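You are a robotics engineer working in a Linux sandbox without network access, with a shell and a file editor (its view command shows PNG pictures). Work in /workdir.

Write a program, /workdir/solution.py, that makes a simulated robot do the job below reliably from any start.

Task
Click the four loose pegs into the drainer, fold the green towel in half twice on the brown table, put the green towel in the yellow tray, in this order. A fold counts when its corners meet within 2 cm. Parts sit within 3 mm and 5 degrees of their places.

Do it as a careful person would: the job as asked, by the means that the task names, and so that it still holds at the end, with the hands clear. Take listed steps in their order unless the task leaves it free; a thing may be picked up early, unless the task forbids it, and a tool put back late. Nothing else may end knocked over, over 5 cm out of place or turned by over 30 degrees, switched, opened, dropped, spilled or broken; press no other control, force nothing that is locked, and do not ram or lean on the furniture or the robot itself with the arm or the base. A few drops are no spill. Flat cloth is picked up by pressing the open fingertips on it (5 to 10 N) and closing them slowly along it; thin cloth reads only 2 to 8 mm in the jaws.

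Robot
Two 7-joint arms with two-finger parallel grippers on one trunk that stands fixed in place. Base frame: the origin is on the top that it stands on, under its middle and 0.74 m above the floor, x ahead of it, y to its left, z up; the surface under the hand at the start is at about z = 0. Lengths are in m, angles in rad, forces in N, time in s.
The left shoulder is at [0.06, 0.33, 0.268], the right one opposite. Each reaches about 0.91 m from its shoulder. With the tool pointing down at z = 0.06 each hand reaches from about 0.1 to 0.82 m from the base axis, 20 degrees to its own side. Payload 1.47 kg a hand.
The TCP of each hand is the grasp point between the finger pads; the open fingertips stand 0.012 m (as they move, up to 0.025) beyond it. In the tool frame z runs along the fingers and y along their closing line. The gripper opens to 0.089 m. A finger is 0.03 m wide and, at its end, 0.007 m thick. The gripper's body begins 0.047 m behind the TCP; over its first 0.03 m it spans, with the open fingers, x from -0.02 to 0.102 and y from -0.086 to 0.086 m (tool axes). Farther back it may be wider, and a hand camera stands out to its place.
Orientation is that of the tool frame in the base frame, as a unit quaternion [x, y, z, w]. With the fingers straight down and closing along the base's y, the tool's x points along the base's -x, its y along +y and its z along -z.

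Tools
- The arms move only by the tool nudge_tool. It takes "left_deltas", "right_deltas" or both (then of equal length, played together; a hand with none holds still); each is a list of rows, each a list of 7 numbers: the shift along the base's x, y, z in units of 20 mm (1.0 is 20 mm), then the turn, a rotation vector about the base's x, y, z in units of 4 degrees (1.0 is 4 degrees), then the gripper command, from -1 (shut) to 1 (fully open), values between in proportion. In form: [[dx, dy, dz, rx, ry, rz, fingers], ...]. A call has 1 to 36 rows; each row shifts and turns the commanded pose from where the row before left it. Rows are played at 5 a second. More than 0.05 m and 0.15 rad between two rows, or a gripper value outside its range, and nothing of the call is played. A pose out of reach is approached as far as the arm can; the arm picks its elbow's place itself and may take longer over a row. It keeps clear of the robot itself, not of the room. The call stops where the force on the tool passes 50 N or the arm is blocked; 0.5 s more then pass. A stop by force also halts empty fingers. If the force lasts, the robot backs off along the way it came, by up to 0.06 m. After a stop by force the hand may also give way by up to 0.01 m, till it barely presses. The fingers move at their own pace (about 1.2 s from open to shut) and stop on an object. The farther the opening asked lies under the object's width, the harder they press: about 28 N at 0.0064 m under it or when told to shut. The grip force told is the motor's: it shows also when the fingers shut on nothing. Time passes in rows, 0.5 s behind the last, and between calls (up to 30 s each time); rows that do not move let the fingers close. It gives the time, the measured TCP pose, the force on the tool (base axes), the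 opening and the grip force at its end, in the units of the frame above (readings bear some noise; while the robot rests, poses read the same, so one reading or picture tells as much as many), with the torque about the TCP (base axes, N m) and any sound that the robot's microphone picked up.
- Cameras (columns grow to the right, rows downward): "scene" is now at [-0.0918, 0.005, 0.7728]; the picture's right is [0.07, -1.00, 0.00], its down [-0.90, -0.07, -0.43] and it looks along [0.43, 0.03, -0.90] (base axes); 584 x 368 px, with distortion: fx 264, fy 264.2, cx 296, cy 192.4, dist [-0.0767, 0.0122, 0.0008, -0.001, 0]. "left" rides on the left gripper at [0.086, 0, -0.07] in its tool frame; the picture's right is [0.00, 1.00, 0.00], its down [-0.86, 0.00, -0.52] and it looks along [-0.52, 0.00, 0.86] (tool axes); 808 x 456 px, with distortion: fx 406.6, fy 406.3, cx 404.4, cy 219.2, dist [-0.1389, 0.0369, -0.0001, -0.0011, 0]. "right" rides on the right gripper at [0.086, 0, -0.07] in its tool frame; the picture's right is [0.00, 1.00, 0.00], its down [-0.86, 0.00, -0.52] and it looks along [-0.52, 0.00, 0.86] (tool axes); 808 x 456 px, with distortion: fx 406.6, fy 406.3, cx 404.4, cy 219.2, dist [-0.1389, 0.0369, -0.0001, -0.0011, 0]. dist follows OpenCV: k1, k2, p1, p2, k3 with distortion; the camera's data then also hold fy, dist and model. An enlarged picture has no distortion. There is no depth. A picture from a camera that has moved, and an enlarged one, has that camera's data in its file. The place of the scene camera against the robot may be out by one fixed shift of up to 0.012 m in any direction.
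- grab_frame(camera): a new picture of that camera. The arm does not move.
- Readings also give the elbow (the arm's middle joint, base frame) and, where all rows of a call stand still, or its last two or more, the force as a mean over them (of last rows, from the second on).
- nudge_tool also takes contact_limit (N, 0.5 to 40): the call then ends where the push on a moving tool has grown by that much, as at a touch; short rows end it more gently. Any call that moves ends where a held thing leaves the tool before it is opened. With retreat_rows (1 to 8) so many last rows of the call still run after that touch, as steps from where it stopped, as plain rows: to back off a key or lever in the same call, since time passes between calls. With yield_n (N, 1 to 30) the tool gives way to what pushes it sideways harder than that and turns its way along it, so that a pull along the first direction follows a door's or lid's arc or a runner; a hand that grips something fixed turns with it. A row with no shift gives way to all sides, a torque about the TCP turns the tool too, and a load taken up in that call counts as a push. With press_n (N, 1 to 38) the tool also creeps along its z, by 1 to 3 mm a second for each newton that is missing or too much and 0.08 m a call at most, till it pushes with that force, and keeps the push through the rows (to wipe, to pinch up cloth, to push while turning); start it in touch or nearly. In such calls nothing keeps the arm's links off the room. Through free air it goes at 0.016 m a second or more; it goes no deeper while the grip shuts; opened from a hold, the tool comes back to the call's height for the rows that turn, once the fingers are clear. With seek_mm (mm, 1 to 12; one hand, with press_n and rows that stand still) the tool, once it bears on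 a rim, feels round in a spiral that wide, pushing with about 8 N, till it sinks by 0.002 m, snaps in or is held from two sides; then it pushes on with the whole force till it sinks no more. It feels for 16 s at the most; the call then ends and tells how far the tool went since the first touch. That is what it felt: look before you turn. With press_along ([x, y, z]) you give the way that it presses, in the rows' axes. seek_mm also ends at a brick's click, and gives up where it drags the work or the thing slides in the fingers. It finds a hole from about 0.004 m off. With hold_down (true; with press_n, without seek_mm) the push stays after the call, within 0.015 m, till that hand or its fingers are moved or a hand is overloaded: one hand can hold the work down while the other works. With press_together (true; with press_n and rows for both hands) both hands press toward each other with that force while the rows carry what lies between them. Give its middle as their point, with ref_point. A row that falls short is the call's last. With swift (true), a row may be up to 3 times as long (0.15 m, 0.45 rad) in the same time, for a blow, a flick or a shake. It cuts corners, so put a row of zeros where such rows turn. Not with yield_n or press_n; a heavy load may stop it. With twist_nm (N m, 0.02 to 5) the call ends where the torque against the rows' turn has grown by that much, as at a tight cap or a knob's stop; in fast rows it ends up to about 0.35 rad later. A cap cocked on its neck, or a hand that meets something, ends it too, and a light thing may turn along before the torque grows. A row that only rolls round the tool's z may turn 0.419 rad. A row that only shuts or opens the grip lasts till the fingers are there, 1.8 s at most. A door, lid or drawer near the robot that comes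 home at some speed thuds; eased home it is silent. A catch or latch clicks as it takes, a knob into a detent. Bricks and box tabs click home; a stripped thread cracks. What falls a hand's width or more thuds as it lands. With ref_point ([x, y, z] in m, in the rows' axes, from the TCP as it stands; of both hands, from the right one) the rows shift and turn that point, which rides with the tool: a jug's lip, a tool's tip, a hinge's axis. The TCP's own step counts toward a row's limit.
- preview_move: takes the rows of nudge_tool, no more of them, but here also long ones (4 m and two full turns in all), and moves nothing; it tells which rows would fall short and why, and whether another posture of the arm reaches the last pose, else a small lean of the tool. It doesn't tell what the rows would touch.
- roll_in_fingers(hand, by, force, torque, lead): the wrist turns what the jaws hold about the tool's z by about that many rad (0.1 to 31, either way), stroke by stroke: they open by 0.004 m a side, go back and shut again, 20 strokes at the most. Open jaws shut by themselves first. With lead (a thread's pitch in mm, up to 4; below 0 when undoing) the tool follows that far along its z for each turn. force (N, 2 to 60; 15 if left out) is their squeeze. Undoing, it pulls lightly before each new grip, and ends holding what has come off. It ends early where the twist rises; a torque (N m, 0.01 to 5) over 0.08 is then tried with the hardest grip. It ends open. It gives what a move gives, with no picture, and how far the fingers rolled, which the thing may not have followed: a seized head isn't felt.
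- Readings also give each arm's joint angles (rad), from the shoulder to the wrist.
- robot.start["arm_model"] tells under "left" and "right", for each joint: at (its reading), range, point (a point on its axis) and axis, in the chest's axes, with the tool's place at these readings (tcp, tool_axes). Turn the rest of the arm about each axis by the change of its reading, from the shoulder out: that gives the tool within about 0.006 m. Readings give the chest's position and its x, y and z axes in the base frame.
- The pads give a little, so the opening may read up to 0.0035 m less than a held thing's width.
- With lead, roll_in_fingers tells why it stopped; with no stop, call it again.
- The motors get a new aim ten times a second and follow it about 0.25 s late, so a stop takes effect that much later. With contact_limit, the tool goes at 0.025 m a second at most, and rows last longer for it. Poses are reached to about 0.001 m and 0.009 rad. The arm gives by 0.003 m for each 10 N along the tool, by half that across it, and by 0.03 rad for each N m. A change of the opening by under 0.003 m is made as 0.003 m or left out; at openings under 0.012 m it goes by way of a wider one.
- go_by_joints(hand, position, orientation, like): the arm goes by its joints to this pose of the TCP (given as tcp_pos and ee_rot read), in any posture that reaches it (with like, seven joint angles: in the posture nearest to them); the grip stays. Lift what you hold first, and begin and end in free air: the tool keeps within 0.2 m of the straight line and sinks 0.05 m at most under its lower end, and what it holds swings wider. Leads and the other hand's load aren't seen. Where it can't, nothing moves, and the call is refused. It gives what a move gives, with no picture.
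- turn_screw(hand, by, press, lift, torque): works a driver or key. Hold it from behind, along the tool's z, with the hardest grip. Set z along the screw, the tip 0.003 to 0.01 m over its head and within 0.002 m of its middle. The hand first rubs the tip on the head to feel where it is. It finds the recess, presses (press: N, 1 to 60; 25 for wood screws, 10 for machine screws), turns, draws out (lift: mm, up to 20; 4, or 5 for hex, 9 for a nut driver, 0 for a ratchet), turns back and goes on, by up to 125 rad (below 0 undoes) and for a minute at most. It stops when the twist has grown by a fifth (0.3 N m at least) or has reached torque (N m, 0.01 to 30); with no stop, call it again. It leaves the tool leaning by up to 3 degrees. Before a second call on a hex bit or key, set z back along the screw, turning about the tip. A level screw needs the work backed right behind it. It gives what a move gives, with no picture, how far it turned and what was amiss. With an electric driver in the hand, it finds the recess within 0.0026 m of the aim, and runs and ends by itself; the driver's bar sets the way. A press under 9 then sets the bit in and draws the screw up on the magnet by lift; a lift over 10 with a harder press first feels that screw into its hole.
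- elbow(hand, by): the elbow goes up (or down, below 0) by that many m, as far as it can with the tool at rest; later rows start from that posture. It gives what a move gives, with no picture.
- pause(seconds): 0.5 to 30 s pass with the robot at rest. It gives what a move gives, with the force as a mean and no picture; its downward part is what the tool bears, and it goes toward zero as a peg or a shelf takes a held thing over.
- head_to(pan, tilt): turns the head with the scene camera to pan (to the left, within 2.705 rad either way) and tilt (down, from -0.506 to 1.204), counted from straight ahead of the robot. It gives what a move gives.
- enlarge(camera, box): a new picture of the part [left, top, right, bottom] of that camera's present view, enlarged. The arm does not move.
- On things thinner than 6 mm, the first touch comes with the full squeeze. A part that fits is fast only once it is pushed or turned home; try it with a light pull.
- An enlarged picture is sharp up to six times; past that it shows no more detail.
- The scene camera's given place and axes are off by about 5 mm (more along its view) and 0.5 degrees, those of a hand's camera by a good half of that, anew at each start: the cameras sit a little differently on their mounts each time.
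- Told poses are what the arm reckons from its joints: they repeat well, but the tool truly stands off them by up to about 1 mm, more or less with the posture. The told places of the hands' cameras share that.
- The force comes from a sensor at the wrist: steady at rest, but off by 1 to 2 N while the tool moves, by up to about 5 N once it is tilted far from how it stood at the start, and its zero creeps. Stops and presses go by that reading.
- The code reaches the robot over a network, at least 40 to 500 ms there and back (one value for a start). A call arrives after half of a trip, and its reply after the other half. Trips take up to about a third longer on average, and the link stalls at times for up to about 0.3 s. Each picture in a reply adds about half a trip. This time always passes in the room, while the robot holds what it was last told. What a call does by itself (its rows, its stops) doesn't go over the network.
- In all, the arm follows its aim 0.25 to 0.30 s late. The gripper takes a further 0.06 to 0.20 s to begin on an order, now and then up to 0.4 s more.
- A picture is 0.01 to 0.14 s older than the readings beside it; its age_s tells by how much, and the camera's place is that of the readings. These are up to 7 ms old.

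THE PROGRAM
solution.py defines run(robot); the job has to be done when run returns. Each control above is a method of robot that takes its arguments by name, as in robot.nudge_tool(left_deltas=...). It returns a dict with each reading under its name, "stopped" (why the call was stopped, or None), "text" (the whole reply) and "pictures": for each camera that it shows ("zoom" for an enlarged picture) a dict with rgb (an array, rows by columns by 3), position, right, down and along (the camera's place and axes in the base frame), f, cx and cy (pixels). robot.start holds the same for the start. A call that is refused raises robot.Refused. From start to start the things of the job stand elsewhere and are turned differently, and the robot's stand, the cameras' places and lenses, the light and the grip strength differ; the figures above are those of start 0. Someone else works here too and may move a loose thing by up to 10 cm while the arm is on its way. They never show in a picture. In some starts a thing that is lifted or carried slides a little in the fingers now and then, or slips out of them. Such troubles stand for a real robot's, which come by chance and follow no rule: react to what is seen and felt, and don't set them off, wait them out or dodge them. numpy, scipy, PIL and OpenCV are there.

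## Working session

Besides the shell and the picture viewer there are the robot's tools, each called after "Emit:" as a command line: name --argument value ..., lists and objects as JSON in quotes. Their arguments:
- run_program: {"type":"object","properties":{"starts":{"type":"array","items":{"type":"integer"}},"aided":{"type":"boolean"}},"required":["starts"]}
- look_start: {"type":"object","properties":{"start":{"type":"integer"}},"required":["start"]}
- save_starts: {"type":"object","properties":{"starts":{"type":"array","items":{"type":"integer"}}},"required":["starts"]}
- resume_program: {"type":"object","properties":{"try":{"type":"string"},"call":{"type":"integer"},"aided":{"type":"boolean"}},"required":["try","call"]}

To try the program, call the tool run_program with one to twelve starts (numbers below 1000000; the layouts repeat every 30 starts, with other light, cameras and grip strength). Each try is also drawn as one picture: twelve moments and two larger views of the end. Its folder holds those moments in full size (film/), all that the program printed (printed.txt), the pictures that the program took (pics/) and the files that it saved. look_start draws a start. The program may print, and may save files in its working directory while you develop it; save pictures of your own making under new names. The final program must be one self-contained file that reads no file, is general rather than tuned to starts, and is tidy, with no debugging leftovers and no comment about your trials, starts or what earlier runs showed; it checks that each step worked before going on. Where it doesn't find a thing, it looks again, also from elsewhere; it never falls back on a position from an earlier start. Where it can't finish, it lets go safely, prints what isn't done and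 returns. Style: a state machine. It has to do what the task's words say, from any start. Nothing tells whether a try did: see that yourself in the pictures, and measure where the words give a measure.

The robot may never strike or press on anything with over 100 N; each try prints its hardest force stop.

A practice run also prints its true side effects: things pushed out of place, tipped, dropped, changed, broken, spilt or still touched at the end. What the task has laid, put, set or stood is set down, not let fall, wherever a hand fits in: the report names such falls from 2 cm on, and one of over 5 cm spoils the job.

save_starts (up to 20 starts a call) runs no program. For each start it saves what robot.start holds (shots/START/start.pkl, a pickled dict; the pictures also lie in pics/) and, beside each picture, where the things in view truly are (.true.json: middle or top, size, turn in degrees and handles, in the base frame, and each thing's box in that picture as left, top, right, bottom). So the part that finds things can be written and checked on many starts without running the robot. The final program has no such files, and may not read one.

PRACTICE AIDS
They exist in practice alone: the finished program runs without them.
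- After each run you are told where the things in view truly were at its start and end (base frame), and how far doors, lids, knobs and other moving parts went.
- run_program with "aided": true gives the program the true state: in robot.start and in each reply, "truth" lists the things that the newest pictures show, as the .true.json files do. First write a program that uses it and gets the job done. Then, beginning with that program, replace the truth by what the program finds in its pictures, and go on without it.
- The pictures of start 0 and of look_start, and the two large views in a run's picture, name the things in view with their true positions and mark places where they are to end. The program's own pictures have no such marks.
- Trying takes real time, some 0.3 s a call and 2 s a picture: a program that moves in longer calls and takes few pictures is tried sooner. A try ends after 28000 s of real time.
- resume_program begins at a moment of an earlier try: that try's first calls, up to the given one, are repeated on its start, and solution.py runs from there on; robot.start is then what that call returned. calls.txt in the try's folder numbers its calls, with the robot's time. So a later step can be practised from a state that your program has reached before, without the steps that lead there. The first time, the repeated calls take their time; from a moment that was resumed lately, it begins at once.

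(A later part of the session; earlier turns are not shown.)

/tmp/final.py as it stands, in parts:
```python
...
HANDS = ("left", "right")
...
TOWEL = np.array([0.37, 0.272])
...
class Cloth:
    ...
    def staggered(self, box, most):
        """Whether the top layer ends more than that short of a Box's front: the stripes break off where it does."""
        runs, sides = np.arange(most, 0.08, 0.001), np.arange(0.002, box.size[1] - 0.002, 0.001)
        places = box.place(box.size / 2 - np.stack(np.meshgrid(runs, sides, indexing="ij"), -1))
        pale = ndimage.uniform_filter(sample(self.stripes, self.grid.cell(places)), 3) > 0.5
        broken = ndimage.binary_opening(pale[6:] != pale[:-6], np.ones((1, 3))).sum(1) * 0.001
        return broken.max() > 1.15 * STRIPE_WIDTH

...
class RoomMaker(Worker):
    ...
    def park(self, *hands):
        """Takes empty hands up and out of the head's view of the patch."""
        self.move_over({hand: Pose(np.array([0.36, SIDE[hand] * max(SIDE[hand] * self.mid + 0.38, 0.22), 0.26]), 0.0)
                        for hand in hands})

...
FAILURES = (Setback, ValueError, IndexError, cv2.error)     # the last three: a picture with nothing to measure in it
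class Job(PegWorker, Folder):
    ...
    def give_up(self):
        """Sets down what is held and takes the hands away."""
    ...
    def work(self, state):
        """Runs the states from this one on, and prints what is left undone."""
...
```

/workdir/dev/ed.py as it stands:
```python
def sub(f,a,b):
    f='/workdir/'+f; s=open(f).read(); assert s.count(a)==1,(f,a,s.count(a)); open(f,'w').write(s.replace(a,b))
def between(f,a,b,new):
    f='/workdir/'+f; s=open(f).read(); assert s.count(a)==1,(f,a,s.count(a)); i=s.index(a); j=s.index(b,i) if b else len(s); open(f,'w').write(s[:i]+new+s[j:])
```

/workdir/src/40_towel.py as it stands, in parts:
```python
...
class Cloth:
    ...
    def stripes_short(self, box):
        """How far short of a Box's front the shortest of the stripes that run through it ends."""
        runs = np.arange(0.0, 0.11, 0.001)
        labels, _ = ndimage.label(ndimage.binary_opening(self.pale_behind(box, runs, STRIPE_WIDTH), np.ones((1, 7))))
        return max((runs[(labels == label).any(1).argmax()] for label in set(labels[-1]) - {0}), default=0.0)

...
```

```bash
cd /workdir/dev; export PYTHONPATH=.:$PYTHONPATH; cat > /tmp/e3.py <<'E'
from ed import *
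between('src/90_run.py','    def give_up(self','    def work(self','''    def give_up(self):
        """Sets down what is held, takes the hands away and slides the tray back."""
        set_down = self.put_down if self.recovery == self.put_down else self.put_peg_back
        for step in (set_down, lambda: self.park(*HANDS), self.tidy_up):
            try:
                step()
            except FAILURES as setback:
                print("while clearing away:", setback)
        if self.tray_home:
            self.undone.append("the tray has not been slid back to its place")

''')
E
python /tmp/e3.py; cd ..; grep -n "def put_peg_back" -A16 src/55_pegs.py; python dev/build.py dev/rec.py dev/x_cloth.py; mkdir -p /tmp/mk; cd /tmp/mk; PYTHONPATH=/workdir/dev:$PYTHONPATH timeout 500 python /workdir/dev/mock3.py 2>&1 | cut -c1-170 | head -70; cd /workdir; python dev/final.py; diff versions/v1.py solution.py
```

```text
197:    def put_peg_back(self):
198-        """Returns the peg to its slot, if one is held."""
199-        arms, hand = self.arms, self.hand
200-        if not self.holds_peg():
201-            return
202-        way = self.choose_attitude(lambda: [self.over(self.peg_from, z) for z in (CARRY_Z, 0.15, BLOCK_TOP + PEG_GRIP)])
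203-        arms.swing_to(hand, *way[:2], step=0.03)
204-        arms.go(hand, way[2], contact_limit=4)
205-        arms.grip({hand: PEG_OPENING})
206-        arms.go(hand, way[0], step=0.03)
make_room
size_up
open_up
size_up
fold_once
draw_back
fold_twice
the towel's end is not held by all its layers, lying flat
carry
the towel's end is not held by all its layers, lying flat
check_towel
towel_done
size_up open_up
take_tail open_up
open_up take_ear
take_ear size_up
put_down make_room
take_middle take_tail
give_up None
enter_socket seat_peg
seat_peg the peg did not click
clear_peg_hand survey
put_peg_back None
leave_peg fetch_peg
01] [0.,0.,0.]
c77 t0 v14 far corner right [0.4416,-0.181] (0 )
c77 t0 v14 end right [0.4416,-0.181] stripe 0.141 depth 0.276 inside -0.002018
c88 t0 v14 nipped (left right) (0.012 0.012 0.007 0.007 0.007 0.007) w (0.002 0.002) ([0.2949,0.171,0.016] [0.3052,-0.171,0.016])
c89 t0 v14 elbow right 0.0938 [0.025,-0.2409,0.5501] [0.025,-0.2409,0.5501] [0.,0.,0.]
c95 t0 v15 elbow right 0.0938 [0.025,-0.2409,0.5501] [0.025,-0.2409,0.5501] [0.,0.,0.]
c113 t0 v15 elbow right 0.09332 [0.025,-0.2409,0.5501] [0.025,-0.2409,0.5501] [0.,0.,0.]
c117 t0 v16 end left [0.3565,0.24]
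c117 t0 v16 overhang 0.0105
c122 t0 v16 elbow right 0.09396 [0.025,-0.2409,0.5501] [0.025,-0.2409,0.5501] [0.,0.,0.]
c126 t0 v16 elbow right 0.08292 [0.025,-0.2409,0.5501] [0.025,-0.2409,0.5501] [0.,0.,0.]
c129 t0 v17 box ([0.37,0.024] 1.571 [0.309,0.141]) width 0.1423
c132 t0 v18 end left [0.357,0.2395]
c132 t0 v18 overhang 0.0095
c133 t0 v18 elbow right 0.08292 [0.025,-0.2409,0.5501] [0.025,-0.2409,0.5501] [0.,0.,0.]
c140 t0 v19 end held 0.002
c142 t0 v20 elbow right 0.08292 [0.025,-0.2409,0.5501] [0.025,-0.2409,0.5501] [0.,0.,0.]
c145 t0 v21 box ([0.3347,0.1223] 1.571 [0.1155,0.1425]) width 0.144
c148 t0 v22 end left [0.342,0.2438]
c148 t0 v22 overhang 0.0135
c149 t0 v22 elbow right 0.08292 [0.025,-0.2409,0.5501] [0.025,-0.2409,0.5501] [0.,0.,0.]
c156 t0 v23 end held 0.002
c158 t0 v24 elbow right 0.08292 [0.025,-0.2409,0.5501] [0.025,-0.2409,0.5501] [0.,0.,0.]
c162 t0 v25 packet ([0.341,0.36] -1.571 [0.182,0.124]) 0.02517 -0.03577 False
c167 t0 v27 edge ([0.4213,0.0557] 1.965 [0.3816,0.1755]) 0.1041 {left:0 right:0}
c167 t0 v27 ear right [0.2567,-0.228] 0.3808 0.6338 0.4497 
c167 t0 v27 ear left [0.3422,0.2295] 0.3808 0.6338 0.4562 
c167 t0 v27 ear left [0.0947,0.108] 0.3437 0.9976 0.009279 
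c167 t0 v27 ear right [0.2567,-0.228] 0.3437 0.9976 0.003021 
c171 t0 v28 corner right ([0.2577,-0.229] 1.245 1.642) ([0.3005,-0.1902] 2.027) 0 
c181 t0 v28 nipped (right) (0.012 0.007 0.007) w (0.002) ([0.3005,-0.1902,0.016])
c181 t0 v28 second [0.0947,0.108] True -0.06319
c184 t0 v29 corner left ([0.0947,0.108] -0.3151 1.723) ([0.1517,0.1186] -1.128) 0.0007027 
c190 t0 v29 nipped (left) (0.012 0.007 0.007) w (0.002) ([0.1517,0.1186,0.016])
c191 t0 v29 elbow right 0.09462 [0.025,-0.2409,0.5501] [0.025,-0.2409,0.5501] [0.,0.,0.]
c196 t0 v29 elbow right 0.08292 [0.025,-0.2409,0.5501] [0.025,-0.2409,0.5501] [0.,0.,0.]
c198 t0 v29 elbow right 0.08292 [0.025,-0.2409,0.5501] [0.025,-0.2409,0.5501] [0.,0.,0.]
c205 t0 v31 corner right ([0.2575,-0.2285] 1.238 1.66) ([0.3009,-0.19] 2.032) 0.0008716 
c215 t0 v31 nipped (right) (0.012 0.007 0.007) w (0.002) ([0.3009,-0.19,0.016])
c216 t0 v31 elbow right 0.09462 [0.025,-0.2409,0.5501] [0.025,-0.2409,0.5501] [0.,0.,0.]
c219 t0 v31 elbow right 0.09377 [0.025,-0.2409,0.5501] [0.025,-0.2409,0.5501] [0.,0.,0.]
c221 t0 v31 stretch 0.42 (0.002 0.002) {left:True right:True} {left:0.0007027 right:0.0008716}
c222 t0 v31 elbow right 0.09573 [0.025,-0.2409,0.5501] [0.025,-0.2409,0.5501] [0.,0.,0.]
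c225 t0 v31 elbow right 0.09524 [0.025,-0.2409,0.5501] [0.025,-0.2409,0.5501] [0.,0.,0.]
c229 t0 v32 tilt 25.67
c231 t0 v32 elbow right 0.09249 [0.025,-0.2409,0.5501] [0.025,-0.2409,0.5501] [0.,0.,0.]
long 1900 121 if np.abs(box.size - TOWEL / 2).max() > 0.02 or cloth.staggered(box, 0
1992 lines []
587a588,598
> def fit_rim(view, tray, toward):
>     """The tray, shifted to where a close view shows the near end of its short rim on that side, if it does."""
>     out = direction(tray.yaw) * np.sign(direction(tray.yaw) @ toward)
>     along = across(out) * np.sign(across(out)[0])
>     shifts, runs = np.arange(-0.008, 0.008, 0.00025), np.linspace(0.016, 0.03, 8) - TRAY_SIZE[1] / 2
>     places = tray.centre + (TRAY_SIZE[0] / 2 + shifts[:, None, None]) * out + runs[:, None] * along
>     yellow = np.median(view.sample(view.colours[1] - view.colours[2], at(places, TRAY_RIM)), 1)
>     fall = yellow[:-8] - yellow[8:]
>     return tray._replace(centre=tray.centre + shifts[4 + fall.argmax()] * out) if fall.max() > 20 else tray
> 
> 
808a820,825
>     def pale_behind(self, box, runs, margin):
>         """Where stripes show: a row for each run back from a Box's front, across it and a margin beside it."""
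>         sides = np.arange(-margin, box.size[1] + margin, 0.001)
>         places = box.place(box.size / 2 - np.stack(np.meshgrid(runs, sides, indexing="ij"), -1))
>         return ndimage.uniform_filter(sample(self.stripes, self.grid.cell(places)), 3) > 0.5
> 
811,813c828
<         runs, sides = np.arange(most, 0.08, 0.001), np.arange(0.002, box.size[1] - 0.002, 0.001)
<         places = box.place(box.size / 2 - np.stack(np.meshgrid(runs, sides, indexing="ij"), -1))
<         pale = ndimage.uniform_filter(sample(self.stripes, self.grid.cell(places)), 3) > 0.5
---
>         pale = self.pale_behind(box, np.arange(most, 0.08, 0.001), -0.002)
816a832,837
>     def stripes_short(self, box):
>         """How far short of a Box's front the shortest of the stripes that run through it ends."""
>         runs = np.arange(0.0, 0.11, 0.001)
>         labels, _ = ndimage.label(ndimage.binary_opening(self.pale_behind(box, runs, STRIPE_WIDTH), np.ones((1, 7))))
>         return max((runs[(labels == label).any(1).argmax()] for label in set(labels[-1]) - {0}), default=0.0)
> 
1621c1642
< LAID_OVER, OVERHANG = 0.036, 0.0168
---
> LAID_OVER, OVERHANG = 0.036, 0.0205
1768c1789
<         """The place on an end of the folded towel, at height z, that lies that far beside its near corner."""
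---
>         """The place at height z on the folded towel's end that lies that far beside its near corner, and the view."""
1776c1797
<         return place
---
>         return place, view
1788c1809,1811
<         end = self.find_end(self.tray_hand, self.rim_under(near, toward, 0.02) - 0.015 * toward, toward, beside, height)
---
>         corner = self.rim_under(near, toward, 0.02) - 0.015 * toward
>         end, view = self.find_end(self.tray_hand, corner, toward, beside, height)
>         self.tray = fit_rim(view, self.tray, toward)
1831c1854
<             goal = self.find_end(OTHER[hand], corner, -toward, END_GRIP, 0.003)
---
>             goal, _ = self.find_end(OTHER[hand], corner, -toward, END_GRIP, 0.003)
1877c1900
<         if np.abs(box.size - TOWEL / 2).max() > 0.02 or cloth.staggered(box, 0.016):
---
>         if np.abs(box.size - TOWEL / 2).max() > 0.02 or cloth.staggered(box, 0.016) or cloth.stripes_short(box) > 0.0125:
1940,1942c1963
<         """Sets down what is held and takes the hands away."""
<         if self.tray_home:
<             self.undone.append("the tray has not been slid back to its place")
---
>         """Sets down what is held, takes the hands away and slides the tray back."""
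1944c1965
<         for step in (set_down, lambda: self.park(*HANDS)):
---
>         for step in (set_down, lambda: self.park(*HANDS), self.tidy_up):
1947c1968
<             except Setback as setback:
---
>             except FAILURES as setback:
1948a1970,1971
>         if self.tray_home:
>             self.undone.append("the tray has not been slid back to its place")
```

```bash
cd /workdir/dev; export PYTHONPATH=.:$PYTHONPATH; python - <<'E'
from ed import *
sub('src/65_fold.py','''        if np.abs(box.size - TOWEL / 2).max() > 0.02 or cloth.staggered(box, 0.016) or cloth.stripes_short(box) > 0.0125:''','''        ends_apart = cloth.staggered(box, 0.016) or cloth.stripes_short(box) > 0.0125
        if np.abs(box.size - TOWEL / 2).max() > 0.02 or ends_apart:''')
E
cd ..; python dev/final.py; python -c "import runpy; g=runpy.run_path('solution.py'); print(g['run'])"; grep -n "ends_apart" -B6 -A3 solution.py; cp solution.py versions/v2.py; cp -r src versions/src_v2
```

```text
1993 lines []
<function run at 0x7fdcb50b5940>
1894-    def check_towel(self):
1895-        """Looks whether the towel lies in the tray, has the size that two good folds give, and its ends meet."""
1896-        cloth = cloth_near(self.look_at_tray(), self.tray.centre, 0.24, TRAY_FLOOR + 0.005)
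1897-        if cloth.area < 0.015 or self.tray.outside(cloth.green).max() > 0.005:
1898-            raise Setback("the towel does not lie in the tray")
1899-        box = box_round(cloth.green, -SIDE[self.tray_hand] * np.pi / 2)
1900:        ends_apart = cloth.staggered(box, 0.016) or cloth.stripes_short(box) > 0.0125
1901:        if np.abs(box.size - TOWEL / 2).max() > 0.02 or ends_apart:
1902-            raise Setback("the towel in the tray is not neatly folded")
1903-        return self.towel_done
1904-
```

Emit:
run_program --starts '[444,445,446,447,448,449,450,451,452,453,454,455]' --aided false

```text
start 444: the program ran to its end; ended at 653 s after 376 calls; force stops 0; side effects: none; picture: runs/075_start444/film.png
truly, at the start (base frame, m): drainer peg middle [0.445, -0.392, 0.061], turned 100.0 degrees; drainer peg middle [0.396, -0.401, 0.061], turned 100.0 degrees; drainer peg middle [0.437, -0.343, 0.061], turned 100.0 degrees; drainer peg middle [0.387, -0.352, 0.061], turned 100.0 degrees; green towel middle [0.201, -0.132, 0.021], its own corners [[0.301, -0.116, 0.001], [0.215, -0.078, 0.001], [0.082, -0.106, 0.001], [0.151, -0.086, 0.019]], 21% lying open; brown table top [0.165, -0.07, 0.0], turned -90.0 degrees; yellow tray top [0.305, 0.294, 0.004], turned -118.0 degrees; peg block middle [0.416, -0.372, 0.01], turned 100.0 degrees; glassware drainer middle [0.225, -0.355, 0.064], turned 90.0 degrees; yellow tray middle [0.305, 0.294, 0.011], turned 62.0 degrees
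truly, at the end (base frame, m): drainer peg middle [0.225, -0.384, 0.073], turned 89.0 degrees; drainer peg middle [0.281, -0.384, 0.073], turned 96.0 degrees; drainer peg middle [0.281, -0.326, 0.073], turned 104.0 degrees; drainer peg middle [0.225, -0.326, 0.073], turned 106.0 degrees; green towel middle [0.322, 0.292, 0.008], its own corners [[0.368, 0.195, 0.008], [0.364, 0.192, 0.009], [0.373, 0.191, 0.012], [0.367, 0.195, 0.014]], 27% lying open; brown table top [0.165, -0.07, 0.0], turned -90.0 degrees; yellow tray top [0.315, 0.294, 0.004], turned -118.0 degrees; peg block middle [0.416, -0.372, 0.01], turned 100.0 degrees; yellow tray middle [0.315, 0.294, 0.011], turned 62.0 degrees; glassware drainer middle [0.225, -0.355, 0.064], turned 90.0 degrees
done

start 445: the program ran to its end; ended at 889 s after 491 calls; force stops 0; side effects: none; picture: runs/075_start445/film.png
truly, at the start (base frame, m): drainer peg middle [0.409, -0.459, 0.061], turned 93.0 degrees; drainer peg middle [0.359, -0.461, 0.061], turned 93.0 degrees; drainer peg middle [0.407, -0.409, 0.061], turned 93.0 degrees; drainer peg middle [0.357, -0.411, 0.061], turned 93.0 degrees; green towel middle [0.281, -0.208, 0.022], its own corners [[0.377, -0.173, 0.001], [0.276, -0.16, 0.001], [0.162, -0.212, 0.001], [0.24, -0.176, 0.03]], 17% lying open; brown table top [0.165, -0.17, 0.0], turned -90.0 degrees; yellow tray top [0.226, 0.142, 0.004], turned -94.0 degrees; peg block middle [0.383, -0.435, 0.01], turned 93.0 degrees; glassware drainer middle [0.225, -0.455, 0.064], turned 90.0 degrees; yellow tray middle [0.226, 0.142, 0.011], turned 86.0 degrees
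truly, at the end (base frame, m): drainer peg middle [0.281, -0.484, 0.073], turned 75.0 degrees; drainer peg middle [0.281, -0.426, 0.073], turned 92.0 degrees; drainer peg middle [0.225, -0.484, 0.073], turned 62.0 degrees; drainer peg middle [0.225, -0.426, 0.073], turned 77.0 degrees; green towel middle [0.237, 0.13, 0.008], its own corners [[0.32, 0.06, 0.007], [0.314, 0.054, 0.008], [0.323, 0.06, 0.01], [0.312, 0.061, 0.013]], 26% lying open; brown table top [0.165, -0.17, 0.0], turned -90.0 degrees; yellow tray top [0.228, 0.134, 0.004], turned -94.0 degrees; peg block middle [0.383, -0.435, 0.01], turned 92.0 degrees; glassware drainer middle [0.225, -0.455, 0.064], turned 90.0 degrees; yellow tray middle [0.228, 0.134, 0.011], turned 86.0 degrees
setback: the towel's end does not lie on the tray's rim
done

start 446: the program ran to its end; ended at 889 s after 540 calls; force stops 0; side effects: none; picture: runs/075_start446/film.png
truly, at the start (base frame, m): drainer peg middle [0.016, 0.191, 0.061], turned -101.0 degrees; drainer peg middle [0.065, 0.181, 0.061], turned -101.0 degrees; drainer peg middle [0.006, 0.141, 0.061], turned -101.0 degrees; drainer peg middle [0.055, 0.132, 0.061], turned -101.0 degrees; green towel middle [0.171, -0.011, 0.019], its own corners [[0.068, -0.027, 0.001], [0.154, -0.065, 0.001], [0.292, -0.036, 0.001], [0.202, -0.048, 0.033]], 20% lying open; brown table top [0.285, -0.08, 0.0], turned 90.0 degrees; yellow tray top [0.279, -0.387, 0.004], turned 67.0 degrees; glassware drainer middle [0.225, 0.205, 0.064], turned -90.0 degrees; yellow tray middle [0.279, -0.387, 0.011], turned -113.0 degrees
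truly, at the end (base frame, m): drainer peg middle [0.225, 0.176, 0.073], turned -33.0 degrees; drainer peg middle [0.225, 0.234, 0.073], turned -43.0 degrees; drainer peg middle [0.169, 0.234, 0.073], turned -60.0 degrees; drainer peg middle [0.169, 0.176, 0.073], turned -66.0 degrees; green towel middle [0.28, -0.39, 0.008], its own corners [[0.17, -0.419, 0.013], [0.176, -0.42, 0.015], [0.177, -0.415, 0.005], [0.175, -0.419, 0.007]], 27% lying open; brown table top [0.285, -0.08, 0.0], turned 90.0 degrees; yellow tray top [0.289, -0.389, 0.004], turned 67.0 degrees; yellow tray middle [0.289, -0.389, 0.011], turned -113.0 degrees; glassware drainer middle [0.225, 0.205, 0.064], turned -90.0 degrees; peg block middle [0.035, 0.161, 0.01], turned -101.0 degrees
setback: the towel's end is not held by all its layers, lying flat
done

start 447: the program ran to its end; ended at 1723 s after 1031 calls; force stops 0; side effects: none; picture: runs/075_start447/film.png
truly, at the start (base frame, m): drainer peg middle [0.398, -0.001, 0.061], turned 101.0 degrees; drainer peg middle [0.349, -0.011, 0.061], turned 101.0 degrees; drainer peg middle [0.389, 0.048, 0.061], turned 101.0 degrees; drainer peg middle [0.34, 0.038, 0.061], turned 101.0 degrees; green towel middle [0.197, 0.201, 0.022], its own corners [[0.297, 0.248, 0.001], [0.202, 0.26, 0.001], [0.084, 0.207, 0.002], [0.156, 0.214, 0.037]], 20% lying open; brown table top [0.115, 0.18, 0.0], turned -90.0 degrees; peg block middle [0.369, 0.019, 0.01], turned 101.0 degrees; glassware drainer middle [0.175, -0.105, 0.064], turned 90.0 degrees
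truly, at the end (base frame, m): drainer peg middle [0.175, -0.076, 0.073], turned 95.0 degrees; drainer peg middle [0.175, -0.134, 0.073], turned 74.0 degrees; drainer peg middle [0.231, -0.076, 0.073], turned 72.0 degrees; drainer peg middle [0.231, -0.134, 0.073], turned 77.0 degrees; green towel middle [0.264, 0.283, 0.007], its own corners [[0.159, 0.196, 0.026], [0.332, 0.203, 0.001], [0.353, 0.474, 0.001], [0.189, 0.44, 0.001]], 59% lying open; brown table top [0.115, 0.18, 0.0], turned -90.0 degrees; yellow tray top [0.35, 0.659, 0.004], turned 0.0 degrees; peg block middle [0.37, 0.019, 0.01], turned 100.0 degrees; glassware drainer middle [0.175, -0.105, 0.064], turned 90.0 degrees
setback: the towel's end does not lie on the tray's rim
setback: the towel in the tray is not neatly folded
setback: go_by_joints was refused: it found no way there; nothing moved
setback: go_by_joints was refused: it found no way there; nothing moved
setback: go_by_joints was refused: it found no way there; nothing moved
setback: go_by_joints was refused: it found no way there; nothing moved
setback: go_by_joints was refused: it found no way there; nothing moved
setback: go_by_joints was refused: it found no way there; nothing moved
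setback: go_by_joints was refused: it found no way there; nothing moved
setback: go_by_joints was refused: it found no way there; nothing moved
setback: go_by_joints was refused: it found no way there; nothing moved
setback: go_by_joints was refused: it found no way there; nothing moved
setback: go_by_joints was refused: it found no way there; nothing moved
setback: go_by_joints was refused: it found no way there; nothing moved
setback: go_by_joints was refused: it found no way there; nothing moved
while clearing away: go_by_joints was refused: it found no way there; nothing moved
while clearing away: go_by_joints was refused: it found no way there; nothing moved
while clearing away: go_by_joints was refused: it found no way there; nothing moved
not done: the towel does not lie folded twice in the tray; the tray has not been slid back to its place

start 448: the program ran to its end; ended at 577 s after 367 calls; force stops 0; side effects: none; picture: runs/075_start448/film.png
truly, at the start (base frame, m): drainer peg middle [0.434, -0.354, 0.061], turned 93.0 degrees; drainer peg middle [0.384, -0.357, 0.061], turned 93.0 degrees; drainer peg middle [0.431, -0.304, 0.061], turned 93.0 degrees; drainer peg middle [0.381, -0.307, 0.061], turned 93.0 degrees; green towel middle [0.294, -0.212, 0.02], its own corners [[0.386, -0.163, 0.001], [0.312, -0.147, 0.001], [0.185, -0.197, 0.001], [0.241, -0.243, 0.035]], 23% lying open; brown table top [0.165, -0.17, 0.0], turned -90.0 degrees; yellow tray top [0.315, 0.108, 0.004], turned -117.0 degrees; yellow tray middle [0.315, 0.108, 0.011], turned 63.0 degrees; peg block middle [0.408, -0.331, 0.01], turned 93.0 degrees; glassware drainer middle [0.225, -0.455, 0.064], turned 90.0 degrees
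truly, at the end (base frame, m): drainer peg middle [0.225, -0.426, 0.073], turned 68.0 degrees; drainer peg middle [0.281, -0.426, 0.073], turned 77.0 degrees; drainer peg middle [0.225, -0.484, 0.073], turned 45.0 degrees; drainer peg middle [0.281, -0.484, 0.073], turned 53.0 degrees; green towel middle [0.33, 0.1, 0.007], its own corners [[0.375, 0.002, 0.007], [0.377, 0.006, 0.005], [0.376, -0.001, 0.01], [0.375, 0.002, 0.008]], 27% lying open; brown table top [0.165, -0.17, 0.0], turned -90.0 degrees; yellow tray top [0.326, 0.105, 0.004], turned -117.0 degrees; peg block middle [0.407, -0.331, 0.01], turned 92.0 degrees; glassware drainer middle [0.225, -0.455, 0.064], turned 90.0 degrees; yellow tray middle [0.326, 0.105, 0.011], turned 63.0 degrees
done

start 449: the program ran to its end; ended at 570 s after 342 calls; force stops 0; side effects: none; picture: runs/075_start449/film.png
truly, at the start (base frame, m): drainer peg middle [0.014, 0.194, 0.061], turned -80.0 degrees; drainer peg middle [0.063, 0.202, 0.061], turned -80.0 degrees; drainer peg middle [0.022, 0.144, 0.061], turned -80.0 degrees; drainer peg middle [0.071, 0.153, 0.061], turned -80.0 degrees; green towel middle [0.221, -0.056, 0.023], its own corners [[0.114, -0.097, 0.001], [0.215, -0.111, 0.001], [0.351, -0.048, 0.001], [0.238, -0.097, 0.018]], 21% lying open; brown table top [0.285, -0.08, 0.0], turned 90.0 degrees; yellow tray top [0.288, -0.294, 0.004], turned 58.0 degrees; glassware drainer middle [0.225, 0.205, 0.064], turned -90.0 degrees
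truly, at the end (base frame, m): drainer peg middle [0.225, 0.176, 0.073], turned -15.0 degrees; drainer peg middle [0.225, 0.234, 0.073], turned -19.0 degrees; drainer peg middle [0.169, 0.234, 0.073], turned -23.0 degrees; drainer peg middle [0.169, 0.176, 0.073], turned -48.0 degrees; green towel middle [0.293, -0.289, 0.007], its own corners [[0.186, -0.292, 0.006], [0.186, -0.291, 0.005], [0.183, -0.297, 0.016], [0.182, -0.295, 0.009]], 27% lying open; brown table top [0.285, -0.08, 0.0], turned 90.0 degrees; yellow tray top [0.298, -0.293, 0.004], turned 58.0 degrees; glassware drainer middle [0.225, 0.205, 0.064], turned -90.0 degrees; yellow tray middle [0.298, -0.293, 0.011], turned -122.0 degrees; peg block middle [0.042, 0.173, 0.01], turned -80.0 degrees
done

start 450: the program ran to its end; ended at 510 s after 312 calls; force stops 0; side effects: none; picture: runs/075_start450/film.png
truly, at the start (base frame, m): drainer peg middle [0.432, -0.254, 0.061], turned 55.0 degrees; drainer peg middle [0.391, -0.226, 0.061], turned 55.0 degrees; drainer peg middle [0.461, -0.213, 0.061], turned 55.0 degrees; drainer peg middle [0.42, -0.185, 0.061], turned 55.0 degrees; green towel middle [0.278, -0.026, 0.02], its own corners [[0.373, -0.005, 0.001], [0.283, 0.02, 0.001], [0.146, -0.044, 0.001], [0.229, -0.017, 0.025]], 19% lying open; brown table top [0.165, 0.03, 0.0], turned -90.0 degrees; yellow tray top [0.305, 0.338, 0.004], turned -108.0 degrees; peg block middle [0.426, -0.22, 0.01], turned 55.0 degrees; glassware drainer middle [0.225, -0.255, 0.064], turned 90.0 degrees; yellow tray middle [0.305, 0.338, 0.011], turned 72.0 degrees
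truly, at the end (base frame, m): drainer peg middle [0.225, -0.226, 0.073], turned 76.0 degrees; drainer peg middle [0.281, -0.226, 0.073], turned 67.0 degrees; drainer peg middle [0.225, -0.284, 0.073], turned 58.0 degrees; drainer peg middle [0.281, -0.284, 0.073], turned 56.0 degrees; green towel middle [0.32, 0.334, 0.007], its own corners [[0.384, 0.243, 0.007], [0.385, 0.245, 0.005], [0.378, 0.244, 0.01], [0.383, 0.242, 0.008]], 27% lying open; brown table top [0.165, 0.03, 0.0], turned -90.0 degrees; yellow tray top [0.314, 0.338, 0.004], turned -108.0 degrees; peg block middle [0.426, -0.22, 0.01], turned 56.0 degrees; yellow tray middle [0.314, 0.338, 0.011], turned 72.0 degrees; glassware drainer middle [0.225, -0.255, 0.064], turned 90.0 degrees
done

start 451: the program ran to its end; ended at 612 s after 345 calls; force stops 0; side effects: none; picture: runs/075_start451/film.png
truly, at the start (base frame, m): drainer peg middle [0.461, -0.168, 0.061], turned 85.0 degrees; drainer peg middle [0.411, -0.164, 0.061], turned 85.0 degrees; drainer peg middle [0.465, -0.118, 0.061], turned 85.0 degrees; drainer peg middle [0.415, -0.114, 0.061], turned 85.0 degrees; green towel middle [0.237, 0.003, 0.02], its own corners [[0.327, 0.04, 0.001], [0.231, 0.059, 0.001], [0.118, -0.018, 0.001], [0.187, 0.055, 0.01]], 20% lying open; brown table top [0.165, 0.03, 0.0], turned -90.0 degrees; yellow tray top [0.319, 0.352, 0.004], turned -87.0 degrees; peg block middle [0.438, -0.141, 0.01], turned 85.0 degrees; glassware drainer middle [0.225, -0.255, 0.064], turned 90.0 degrees; yellow tray middle [0.319, 0.352, 0.011], turned 93.0 degrees
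truly, at the end (base frame, m): drainer peg middle [0.225, -0.284, 0.073], turned 81.0 degrees; drainer peg middle [0.281, -0.284, 0.073], turned 72.0 degrees; drainer peg middle [0.225, -0.226, 0.073], turned 89.0 degrees; drainer peg middle [0.281, -0.226, 0.073], turned 76.0 degrees; green towel middle [0.321, 0.355, 0.007], its own corners [[0.229, 0.417, 0.012], [0.23, 0.416, 0.01], [0.229, 0.415, 0.007], [0.231, 0.412, 0.005]], 27% lying open; brown table top [0.165, 0.03, 0.0], turned -90.0 degrees; yellow tray top [0.327, 0.353, 0.004], turned -87.0 degrees; peg block middle [0.437, -0.141, 0.01], turned 86.0 degrees; glassware drainer middle [0.225, -0.255, 0.064], turned 90.0 degrees; yellow tray middle [0.327, 0.353, 0.011], turned 93.0 degrees
done

start 452: the program ran to its end; ended at 1653 s after 872 calls; force stops 0; side effects: none; picture: runs/075_start452/film.png
truly, at the start (base frame, m): drainer peg middle [0.431, -0.255, 0.061], turned 120.0 degrees; drainer peg middle [0.388, -0.281, 0.061], turned 120.0 degrees; drainer peg middle [0.405, -0.212, 0.061], turned 120.0 degrees; drainer peg middle [0.362, -0.237, 0.061], turned 120.0 degrees; green towel middle [0.22, -0.113, 0.022], its own corners [[0.316, -0.079, 0.001], [0.226, -0.064, 0.001], [0.108, -0.104, 0.001], [0.167, -0.091, 0.032]], 17% lying open; brown table top [0.165, -0.07, 0.0], turned -90.0 degrees; yellow tray top [0.329, 0.293, 0.004], turned -102.0 degrees; glassware drainer middle [0.225, -0.355, 0.064], turned 90.0 degrees; peg block middle [0.397, -0.246, 0.01], turned 120.0 degrees; yellow tray middle [0.329, 0.293, 0.011], turned 78.0 degrees
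truly, at the end (base frame, m): drainer peg middle [0.225, -0.327, 0.073], turned 109.0 degrees; drainer peg middle [0.281, -0.384, 0.073], turned 96.0 degrees; drainer peg middle [0.281, -0.326, 0.073], turned 103.0 degrees; drainer peg middle [0.225, -0.384, 0.073], turned 85.0 degrees; green towel middle [0.343, 0.29, 0.008], its own corners [[0.418, 0.209, 0.017], [0.421, 0.209, 0.011], [0.414, 0.209, 0.006], [0.412, 0.213, 0.005]], 27% lying open; brown table top [0.165, -0.07, 0.0], turned -90.0 degrees; yellow tray top [0.337, 0.294, 0.004], turned -102.0 degrees; peg block middle [0.397, -0.246, 0.01], turned 120.0 degrees; glassware drainer middle [0.225, -0.355, 0.064], turned 90.0 degrees; yellow tray middle [0.337, 0.294, 0.011], turned 78.0 degrees
setback: the towel's end is not held by all its layers, lying flat
setback: the towel's end is not held by all its layers, lying flat
done

start 453: the program ran to its end; ended at 679 s after 399 calls; force stops 0; side effects: none; picture: runs/075_start453/film.png
truly, at the start (base frame, m): drainer peg middle [0.438, -0.373, 0.061], turned 122.0 degrees; drainer peg middle [0.395, -0.4, 0.061], turned 122.0 degrees; drainer peg middle [0.411, -0.331, 0.061], turned 122.0 degrees; drainer peg middle [0.369, -0.357, 0.061], turned 122.0 degrees; green towel middle [0.181, -0.195, 0.021], its own corners [[0.285, -0.178, 0.001], [0.205, -0.139, 0.001], [0.071, -0.148, 0.001], [0.146, -0.167, 0.032]], 23% lying open; brown table top [0.165, -0.17, 0.0], turned -90.0 degrees; yellow tray top [0.227, 0.077, 0.004], turned -86.0 degrees; yellow tray middle [0.227, 0.077, 0.011], turned 94.0 degrees; peg block middle [0.403, -0.365, 0.01], turned 122.0 degrees; glassware drainer middle [0.225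, -0.455, 0.064], turned 90.0 degrees
truly, at the end (base frame, m): drainer peg middle [0.281, -0.484, 0.073], turned 96.0 degrees; drainer peg middle [0.225, -0.426, 0.073], turned 104.0 degrees; drainer peg middle [0.225, -0.484, 0.073], turned 80.0 degrees; drainer peg middle [0.281, -0.426, 0.073], turned 106.0 degrees; green towel middle [0.225, 0.068, 0.007], its own corners [[0.128, 0.122, 0.008], [0.128, 0.12, 0.006], [0.132, 0.123, 0.014], [0.13, 0.119, 0.014]], 26% lying open; brown table top [0.165, -0.17, 0.0], turned -90.0 degrees; yellow tray top [0.232, 0.07, 0.004], turned -86.0 degrees; peg block middle [0.403, -0.365, 0.01], turned 122.0 degrees; glassware drainer middle [0.225, -0.455, 0.064], turned 90.0 degrees; yellow tray middle [0.232, 0.07, 0.011], turned 94.0 degrees
done

start 454: the program ran to its end; ended at 592 s after 317 calls; force stops 0; side effects: none; picture: runs/075_start454/film.png
truly, at the start (base frame, m): drainer peg middle [0.025, 0.147, 0.061], turned -104.0 degrees; drainer peg middle [0.073, 0.134, 0.061], turned -104.0 degrees; drainer peg middle [0.013, 0.098, 0.061], turned -104.0 degrees; drainer peg middle [0.061, 0.086, 0.061], turned -104.0 degrees; green towel middle [0.142, -0.173, 0.021], its own corners [[0.047, -0.173, 0.001], [0.126, -0.221, 0.001], [0.262, -0.211, 0.001], [0.193, -0.211, 0.024]], 20% lying open; brown table top [0.285, -0.18, 0.0], turned 90.0 degrees; yellow tray top [0.294, -0.476, 0.004], turned 116.0 degrees; yellow tray middle [0.294, -0.476, 0.011], turned -64.0 degrees; glassware drainer middle [0.225, 0.105, 0.064], turned -90.0 degrees
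truly, at the end (base frame, m): drainer peg middle [0.225, 0.134, 0.073], turned -29.0 degrees; drainer peg middle [0.169, 0.134, 0.073], turned -79.0 degrees; drainer peg middle [0.225, 0.076, 0.073], turned -85.0 degrees; drainer peg middle [0.169, 0.076, 0.073], turned -82.0 degrees; green towel middle [0.309, -0.479, 0.007], its own corners [[0.36, -0.382, 0.005], [0.356, -0.382, 0.006], [0.367, -0.381, 0.009], [0.36, -0.386, 0.011]], 27% lying open; brown table top [0.285, -0.18, 0.0], turned 90.0 degrees; yellow tray top [0.303, -0.482, 0.004], turned 116.0 degrees; yellow tray middle [0.303, -0.482, 0.011], turned -64.0 degrees; glassware drainer middle [0.225, 0.105, 0.064], turned -90.0 degrees; peg block middle [0.043, 0.116, 0.01], turned -104.0 degrees
done

start 455: the program ran to its end; ended at 2499 s after 1507 calls; force stops 0; side effects: none; picture: runs/075_start455/film.png
truly, at the start (base frame, m): drainer peg middle [0.024, 0.204, 0.061], turned -99.0 degrees; drainer peg middle [0.073, 0.196, 0.061], turned -99.0 degrees; drainer peg middle [0.015, 0.155, 0.061], turned -99.0 degrees; drainer peg middle [0.065, 0.147, 0.061], turned -99.0 degrees; green towel middle [0.206, 0.015, 0.023], its own corners [[0.101, 0.026, 0.001], [0.182, -0.026, 0.001], [0.337, 0.004, 0.001], [0.233, -0.034, 0.02]], 20% lying open; brown table top [0.285, 0.02, 0.0], turned 90.0 degrees; yellow tray top [0.292, -0.316, 0.004], turned 80.0 degrees; glassware drainer middle [0.225, 0.305, 0.064], turned -90.0 degrees
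truly, at the end (base frame, m): drainer peg middle [0.225, 0.276, 0.073], turned -35.0 degrees; drainer peg middle [0.225, 0.334, 0.073], turned 11.0 degrees; drainer peg middle [0.169, 0.276, 0.073], turned -38.0 degrees; green towel middle [0.254, -0.006, 0.013], its own corners [[0.284, 0.214, 0.001], [0.201, 0.083, 0.028], [0.199, -0.193, 0.019], [0.247, -0.105, 0.005]], 30% lying open; brown table top [0.285, 0.02, 0.0], turned 90.0 degrees; yellow tray top [0.301, -0.314, 0.004], turned 80.0 degrees; yellow tray middle [0.301, -0.314, 0.011], turned -100.0 degrees; glassware drainer middle [0.225, 0.305, 0.064], turned -90.0 degrees
setback: the towel did not fold as it should
setback: the towel did not fold as it should
not done: the towel does not lie folded twice in the tray
```

```bash
cd /workdir; cmp solution.py versions/v2.py && echo same; grep -n "refused" runs/075_start447/calls.txt | head -3 | cut -c1-400; wc -l runs/075_start447/calls.txt; tail -62 runs/075_start447/calls.txt | cut -c1-260; cat src/20_motion.py
```

```text
same
1015 runs/075_start447/calls.txt
954 1637.4 s nudge_tool
955 1638.6 s nudge_tool
956 1642.5 s nudge_tool
957 1643.9 s nudge_tool
958 1645.8 s nudge_tool
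959 1650.3 s nudge_tool
960 1650.4 s enlarge
961 1651.9 s nudge_tool
962 1653.3 s nudge_tool
963 1656.0 s go_by_joints
964 1656.1 s grab_frame
965 1659.4 s go_by_joints
966 1660.6 s nudge_tool
967 1660.7 s grab_frame
968 1660.9 s preview_move
969 1662.1 s nudge_tool
970 1664.0 s nudge_tool
971 1668.0 s nudge_tool
972 1668.9 s nudge_tool
973 1670.1 s nudge_tool
974 1671.7 s nudge_tool
975 1672.9 s nudge_tool
976 1673.0 s grab_frame
977 1673.2 s preview_move
978 1674.7 s nudge_tool
979 1676.7 s nudge_tool
980 1681.7 s nudge_tool
981 1682.5 s nudge_tool
982 1683.8 s nudge_tool
983 1686.6 s nudge_tool
984 1688.3 s nudge_tool
985 1690.9 s nudge_tool
986 1696.1 s nudge_tool
987 1696.2 s enlarge
988 1697.7 s nudge_tool
989 1700.1 s nudge_tool
990 1701.0 s nudge_tool
991 1701.9 s nudge_tool
992 1702.8 s nudge_tool
993 1703.6 s nudge_tool
994 1704.6 s nudge_tool
995 1705.4 s nudge_tool
996 1706.3 s nudge_tool
997 1707.1 s nudge_tool
998 1708.0 s nudge_tool
999 1708.9 s nudge_tool
1000 1709.8 s nudge_tool
1001 1710.6 s nudge_tool
1002 1711.5 s nudge_tool
1003 1712.3 s nudge_tool
1004 1713.2 s nudge_tool
1005 1714.0 s nudge_tool
1006 1714.9 s nudge_tool
1007 1715.8 s nudge_tool
1008 1716.7 s nudge_tool
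1009 1717.5 s nudge_tool
1010 1718.4 s nudge_tool
1011 1719.2 s nudge_tool
1012 1720.1 s nudge_tool
1013 1720.9 s nudge_tool
1014 1721.8 s nudge_tool
1015 1722.9 s nudge_tool
# ---------------------------------------------------------------- moving the arms
class Pose(namedtuple("Pose", "p az lean", defaults=(np.zeros(2),))):
    """The TCP's place; az: where the hand's camera side points; lean: where to and how far the fingers slant."""

    def rotation(self):
        return slant(self.lean) * Rotation.from_euler("yz", [np.pi, self.az - np.pi])


def slant(lean):
    """The turn that slants fingers pointing straight down by a lean."""
    return Rotation.from_rotvec(at(-across(lean), 0.0))


def radial(hand, point):
    """Direction from the arm's base to a point."""
    return heading(np.asarray(point)[:2] - BASE[hand])


def arm_shape(hand, place, lean):
    """With the elbow up and the tool leaning outward: the wrist's distance from the shoulder, the upper arm's slant."""
    out = distance(place[:2], BASE[hand]) - WRIST_BACK * np.sin(lean) - WRIST_ASIDE * np.cos(lean)
    up = place[2] - SHOULDER_Z + WRIST_BACK * np.cos(lean) - WRIST_ASIDE * np.sin(lean)
    wrist = np.hypot(out, up)
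    return wrist, np.arctan2(out, up) - angle_between(UPPER_ARM, wrist, FOREARM)


def angle_between(a, b, opposite):
    """The angle between two sides of a triangle."""
    return np.arccos(np.clip((a ** 2 + b ** 2 - opposite ** 2) / (2 * a * b), -1, 1))


def lean_needed(hand, place):
    """The least outward lean (inward below zero) that keeps the wrist well within reach and the elbow off walls."""
    leans = np.radians(sorted(range(-44, 61, 2), key=abs))
    wrist, upper_arm = arm_shape(hand, place, leans)
    allowed = ELBOW_ASIDE / max(-SIDE[hand] * np.sin(radial(hand, place)), ELBOW_ASIDE / ELBOW_BACK)
    too_far_back = np.maximum(-UPPER_ARM * np.sin(upper_arm) - allowed, 0)
    return leans[np.argmin(np.abs(wrist - np.clip(wrist, *WRIST_RANGE)) + too_far_back)]


def easy(hand, place, az=None):
    """A pose at that place, as upright as the arm's reach allows; unless told, the camera points outward."""
    place, outward = np.asarray(place, float), radial(hand, place)
    return Pose(place, outward if az is None else az, lean_needed(hand, place) * direction(outward))


def raised(hand, pose, z):
    """The pose at another height, leaning as much more as the arm needs there."""
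    return Pose(at(pose.p, z), pose.az, pose.lean + easy(hand, at(pose.p, z)).lean)


def tips_at(pose):
    """The pose shifted sideways so that the shut fingertips, not the TCP, are over its place."""
    return pose._replace(p=pose.p - at(TIPS * pose.lean, 0.0))


def unwound(hand, pose):
    """The same pose, its azimuth counted so that the last joint never has to pass its stop."""
    outward = radial(hand, pose.p)
    return pose._replace(az=outward + wrap(pose.az - outward))


def blend(a, b, share):
    return Pose(*(x + (y - x) * share for x, y in zip(a, b)))


def swing(hand, start, end, count=None):
    """Poses that lead from start to end round the arm's own base instead of across it."""
    first, turn = radial(hand, start.p), wrap(radial(hand, end.p) - radial(hand, start.p))
    count = count or int(abs(turn) / 0.45) + 1
    end, poses = unwound(hand, end), []
    for share in np.arange(1, count + 1) / count:
        reach = np.interp(share, (0, 1), [distance(pose.p[:2], BASE[hand]) for pose in (start, end)])
        pose = blend(start, end, share)
        poses.append(pose._replace(p=at(BASE[hand] + reach * direction(first + share * turn), pose.p[2])))
    return poses


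class Arms:
    """The robot's controls, with the newest readings kept."""

    def __init__(self, robot):
        self.robot = robot
        self.reading = robot.start
        self.heard = ""                                             # the sounds since this was last cleared
        self.mount = {hand: np.zeros(6) for hand in HANDS}          # how each hand's camera is off its told place
        self.asked = {hand: self.opening(hand) for hand in HANDS}   # the openings that the fingers were last told

    def call(self, control, **arguments):
        try:
            reply = getattr(self.robot, control)(**arguments)
        except self.robot.Refused as refusal:
            raise Setback(f"{control} was refused: {refusal}") from None
        if "left_tcp_pos" in reply:
            self.reading = reply
        self.heard += str(reply.get("heard", ""))
        return reply

    # readings
    def place(self, hand):
        return np.array(self.reading[hand + "_tcp_pos"], float)

    def rotation(self, hand):
        return Rotation.from_quat(self.reading[hand + "_ee_rot"])

    def opening(self, hand):
        return float(self.reading[hand + "_gripper_width"])

    def pose(self, hand):
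        place, fingers = self.place(hand), self.rotation(hand).apply(UP)
        lean = unit(fingers[:2]) * np.arctan2(np.hypot(*fingers[:2]), -fingers[2])
        az = heading((slant(lean).inv() * self.rotation(hand)).apply((1.0, 0.0, 0.0)))
        wound = radial(hand, place) + SIDE[hand] * self.reading[hand + "_joint angles"][6]
        return Pose(place, wound + wrap(az - wound), lean)

    # pictures
    def picture(self, camera):
        return self.call("grab_frame", camera=camera)["pictures"][camera]

    def look(self, camera):
        picture = self.picture(camera)
        return hand_view(picture, self.place(camera), self.mount[camera]) if camera in HANDS else View(picture)

    def enlarge(self, camera, view, points, margin):
        """An enlarged picture of the part of the present view that holds the points."""
        pixels = view.project(points)
        low = np.clip(pixels.min(0) - margin, 0, view.size - 24)
        high = np.clip(pixels.max(0) + margin, low + 20, view.size - 1)
        reply = self.call("enlarge", camera=camera, box=[int(v) for v in (*low, *high)])
        return View(reply["pictures"]["zoom"], view.shift, view.turn)

    # moves
    def _rows_through(self, hand, poses, openings):
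        """One row for each pose and opening, from where the hand is."""
        places = [self.place(hand)] + [pose.p for pose in poses]
        turns = [self.rotation(hand)] + [pose.rotation() for pose in poses]
        return [[*((b - a) / ROW_SHIFT), *((s * r.inv()).as_rotvec() / ROW_TURN), self.fingers(opening)]
                for a, b, r, s, opening in zip(places, places[1:], turns, turns[1:], openings)]

    def _rows(self, ways, step):
        """Rows that take each hand through its poses, all hands in step."""
        tracks = {hand: [self.pose(hand)] for hand in ways}
        for stage in zip(*ways.values()):
            legs = {hand: (tracks[hand][-1], unwound(hand, pose)) for hand, pose in zip(ways, stage)}
            length = max(max(distance(a.p, b.p) / step, np.hypot(b.az - a.az, distance(a.lean, b.lean)) / (3.2 * step))
                         for a, b in legs.values())
            count = max(1, int(np.ceil(length - 0.02)))
            for hand, (a, b) in legs.items():
                tracks[hand] += [blend(a, b, k / count) for k in range(1, count + 1)]
        return {hand: self._rows_through(hand, track[1:], itertools.repeat(self.asked[hand]))
                for hand, track in tracks.items()}

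    @staticmethod
    def fingers(opening):
        return float(np.clip(2 * opening / MAX_OPENING - 1, -1, 1))

    def play(self, rows, **options):
        """Plays rows; tells whether they ended at a touch that was asked for."""
        for first in range(0, len(next(iter(rows.values()))), MAX_ROWS):
            part = {hand + "_deltas": np.array(part[first:first + MAX_ROWS], float).tolist()
                    for hand, part in rows.items()}
            reply = self.call("nudge_tool", **part, **options)
            if reply["stopped"]:
                if "as much as was asked" in reply["stopped"]:
                    return True
                raise (Slipped if "left the tool" in reply["stopped"] else Setback)(reply["stopped"])
        return False

    def travel(self, ways, step=0.045, openings=None, slack=0.004, **options):
        """Moves one or both hands through lists of poses; tells whether a touch ended the move."""
        self.asked.update(openings or {})
        for _ in range(2):
            if self.play(self._rows(ways, step), **options):
                return True
            ways = {hand: way[-1:] for hand, way in ways.items() if distance(self.place(hand), way[-1].p) > slack}
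            if not ways:
                return False
        raise Setback(f"the {' and '.join(ways)} hand fell short of its aim")

    def go(self, hand, *poses, opening=None, **options):
        return self.travel({hand: poses}, openings=None if opening is None else {hand: opening}, **options)

    def swing_to(self, hand, pose, *then, **options):
        return self.go(hand, *swing(hand, self.pose(hand), pose), *then, **options)

    def press(self, hand, force, rows, shift=(0.0, 0.0)):
        """Pushes straight down with that force, meanwhile shifting sideways."""
        row = [*(np.asarray(shift) / rows / ROW_SHIFT), 0, 0, 0, 0, self.fingers(self.asked[hand])]
        self.play({hand: [row] * rows}, press_n=force, press_along=[0, 0, -1])

    def shifted(self, hand, shift):
        pose = self.pose(hand)
        return pose._replace(p=pose.p + np.asarray(shift, float))

    def grip(self, openings):
        """Sets the openings; again if the first call ends early because the held thing has left the fingers."""
        self.asked.update(openings)
        for _ in range(2):
            with contextlib.suppress(Slipped):
                return self.play({hand: [[0] * 6 + [self.fingers(opening)]] for hand, opening in openings.items()})

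    def ease_fingers(self, towards, widths, **options):
        """Takes the fingers slowly through these openings; the finger on the side toward stays where it is."""
        self.asked.update({hand: widths[-1] for hand in towards})
        with contextlib.suppress(Slipped):
            self.play({hand: [[*(toward * (before - width) / 2 / ROW_SHIFT), 0, 0, 0, 0, self.fingers(width)]
                              for before, width in zip([widths[0], *widths], widths)]
                       for hand, toward in towards.items()}, **options)

    def steer(self, hand, poses, openings):
        """Moves hand and fingers together, one row for each pose and opening."""
        self.asked[hand] = openings[-1]
        with contextlib.suppress(Slipped):
            self.play({hand: self._rows_through(hand, poses, openings)})

    def raise_elbows(self):
        """Brings an elbow that has drifted to the side, where there may be a wall, back over its arm."""
        for hand in HANDS:
            elbow = self.reading[hand + "_elbow"][:2] - BASE[hand]
            aside = across(direction(radial(hand, self.place(hand)))) @ elbow
            if abs(aside) > (0.03 if SIDE[hand] * elbow[1] > 0.055 else 0.08):
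                was, tcp = np.array(self.reading[hand + "_elbow"]), self.place(hand)
                self.call("elbow", hand=hand, by=0.25)
                note("elbow", hand, aside, was, np.array(self.reading[hand + "_elbow"]), self.place(hand) - tcp)

    def reachable(self, ways):
        """Asks the robot whether the hands can go through these poses from where they are."""
        rows = {hand + "_deltas": np.array(part).tolist() for hand, part in self._rows(ways, 0.3).items()}
        try:
            return "fall short" not in self.call("preview_move", **rows)["text"]
        except Setback:
            return False

    def take_posture(self, hand, pose):
        """Goes to a pose by the joints, into the posture with the elbow straight up."""
        outward = radial(hand, pose.p)
        lean = pose.lean @ direction(outward)
        wrist, upper_arm = arm_shape(hand, pose.p, lean)
        shoulder, elbow = upper_arm - SHOULDER_ZERO, ELBOW_ZERO - angle_between(UPPER_ARM, FOREARM, wrist)
        like = [-SIDE[hand] * outward, shoulder, 0.0, elbow, 0.0, np.pi - shoulder - elbow - lean,
                SIDE[hand] * wrap(pose.az - outward)]
        reply = self.call("go_by_joints", hand=hand, position=pose.p.tolist(),
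                          orientation=pose.rotation().as_quat().tolist(), like=like)
        if reply["stopped"]:
            raise Setback(reply["stopped"])
```

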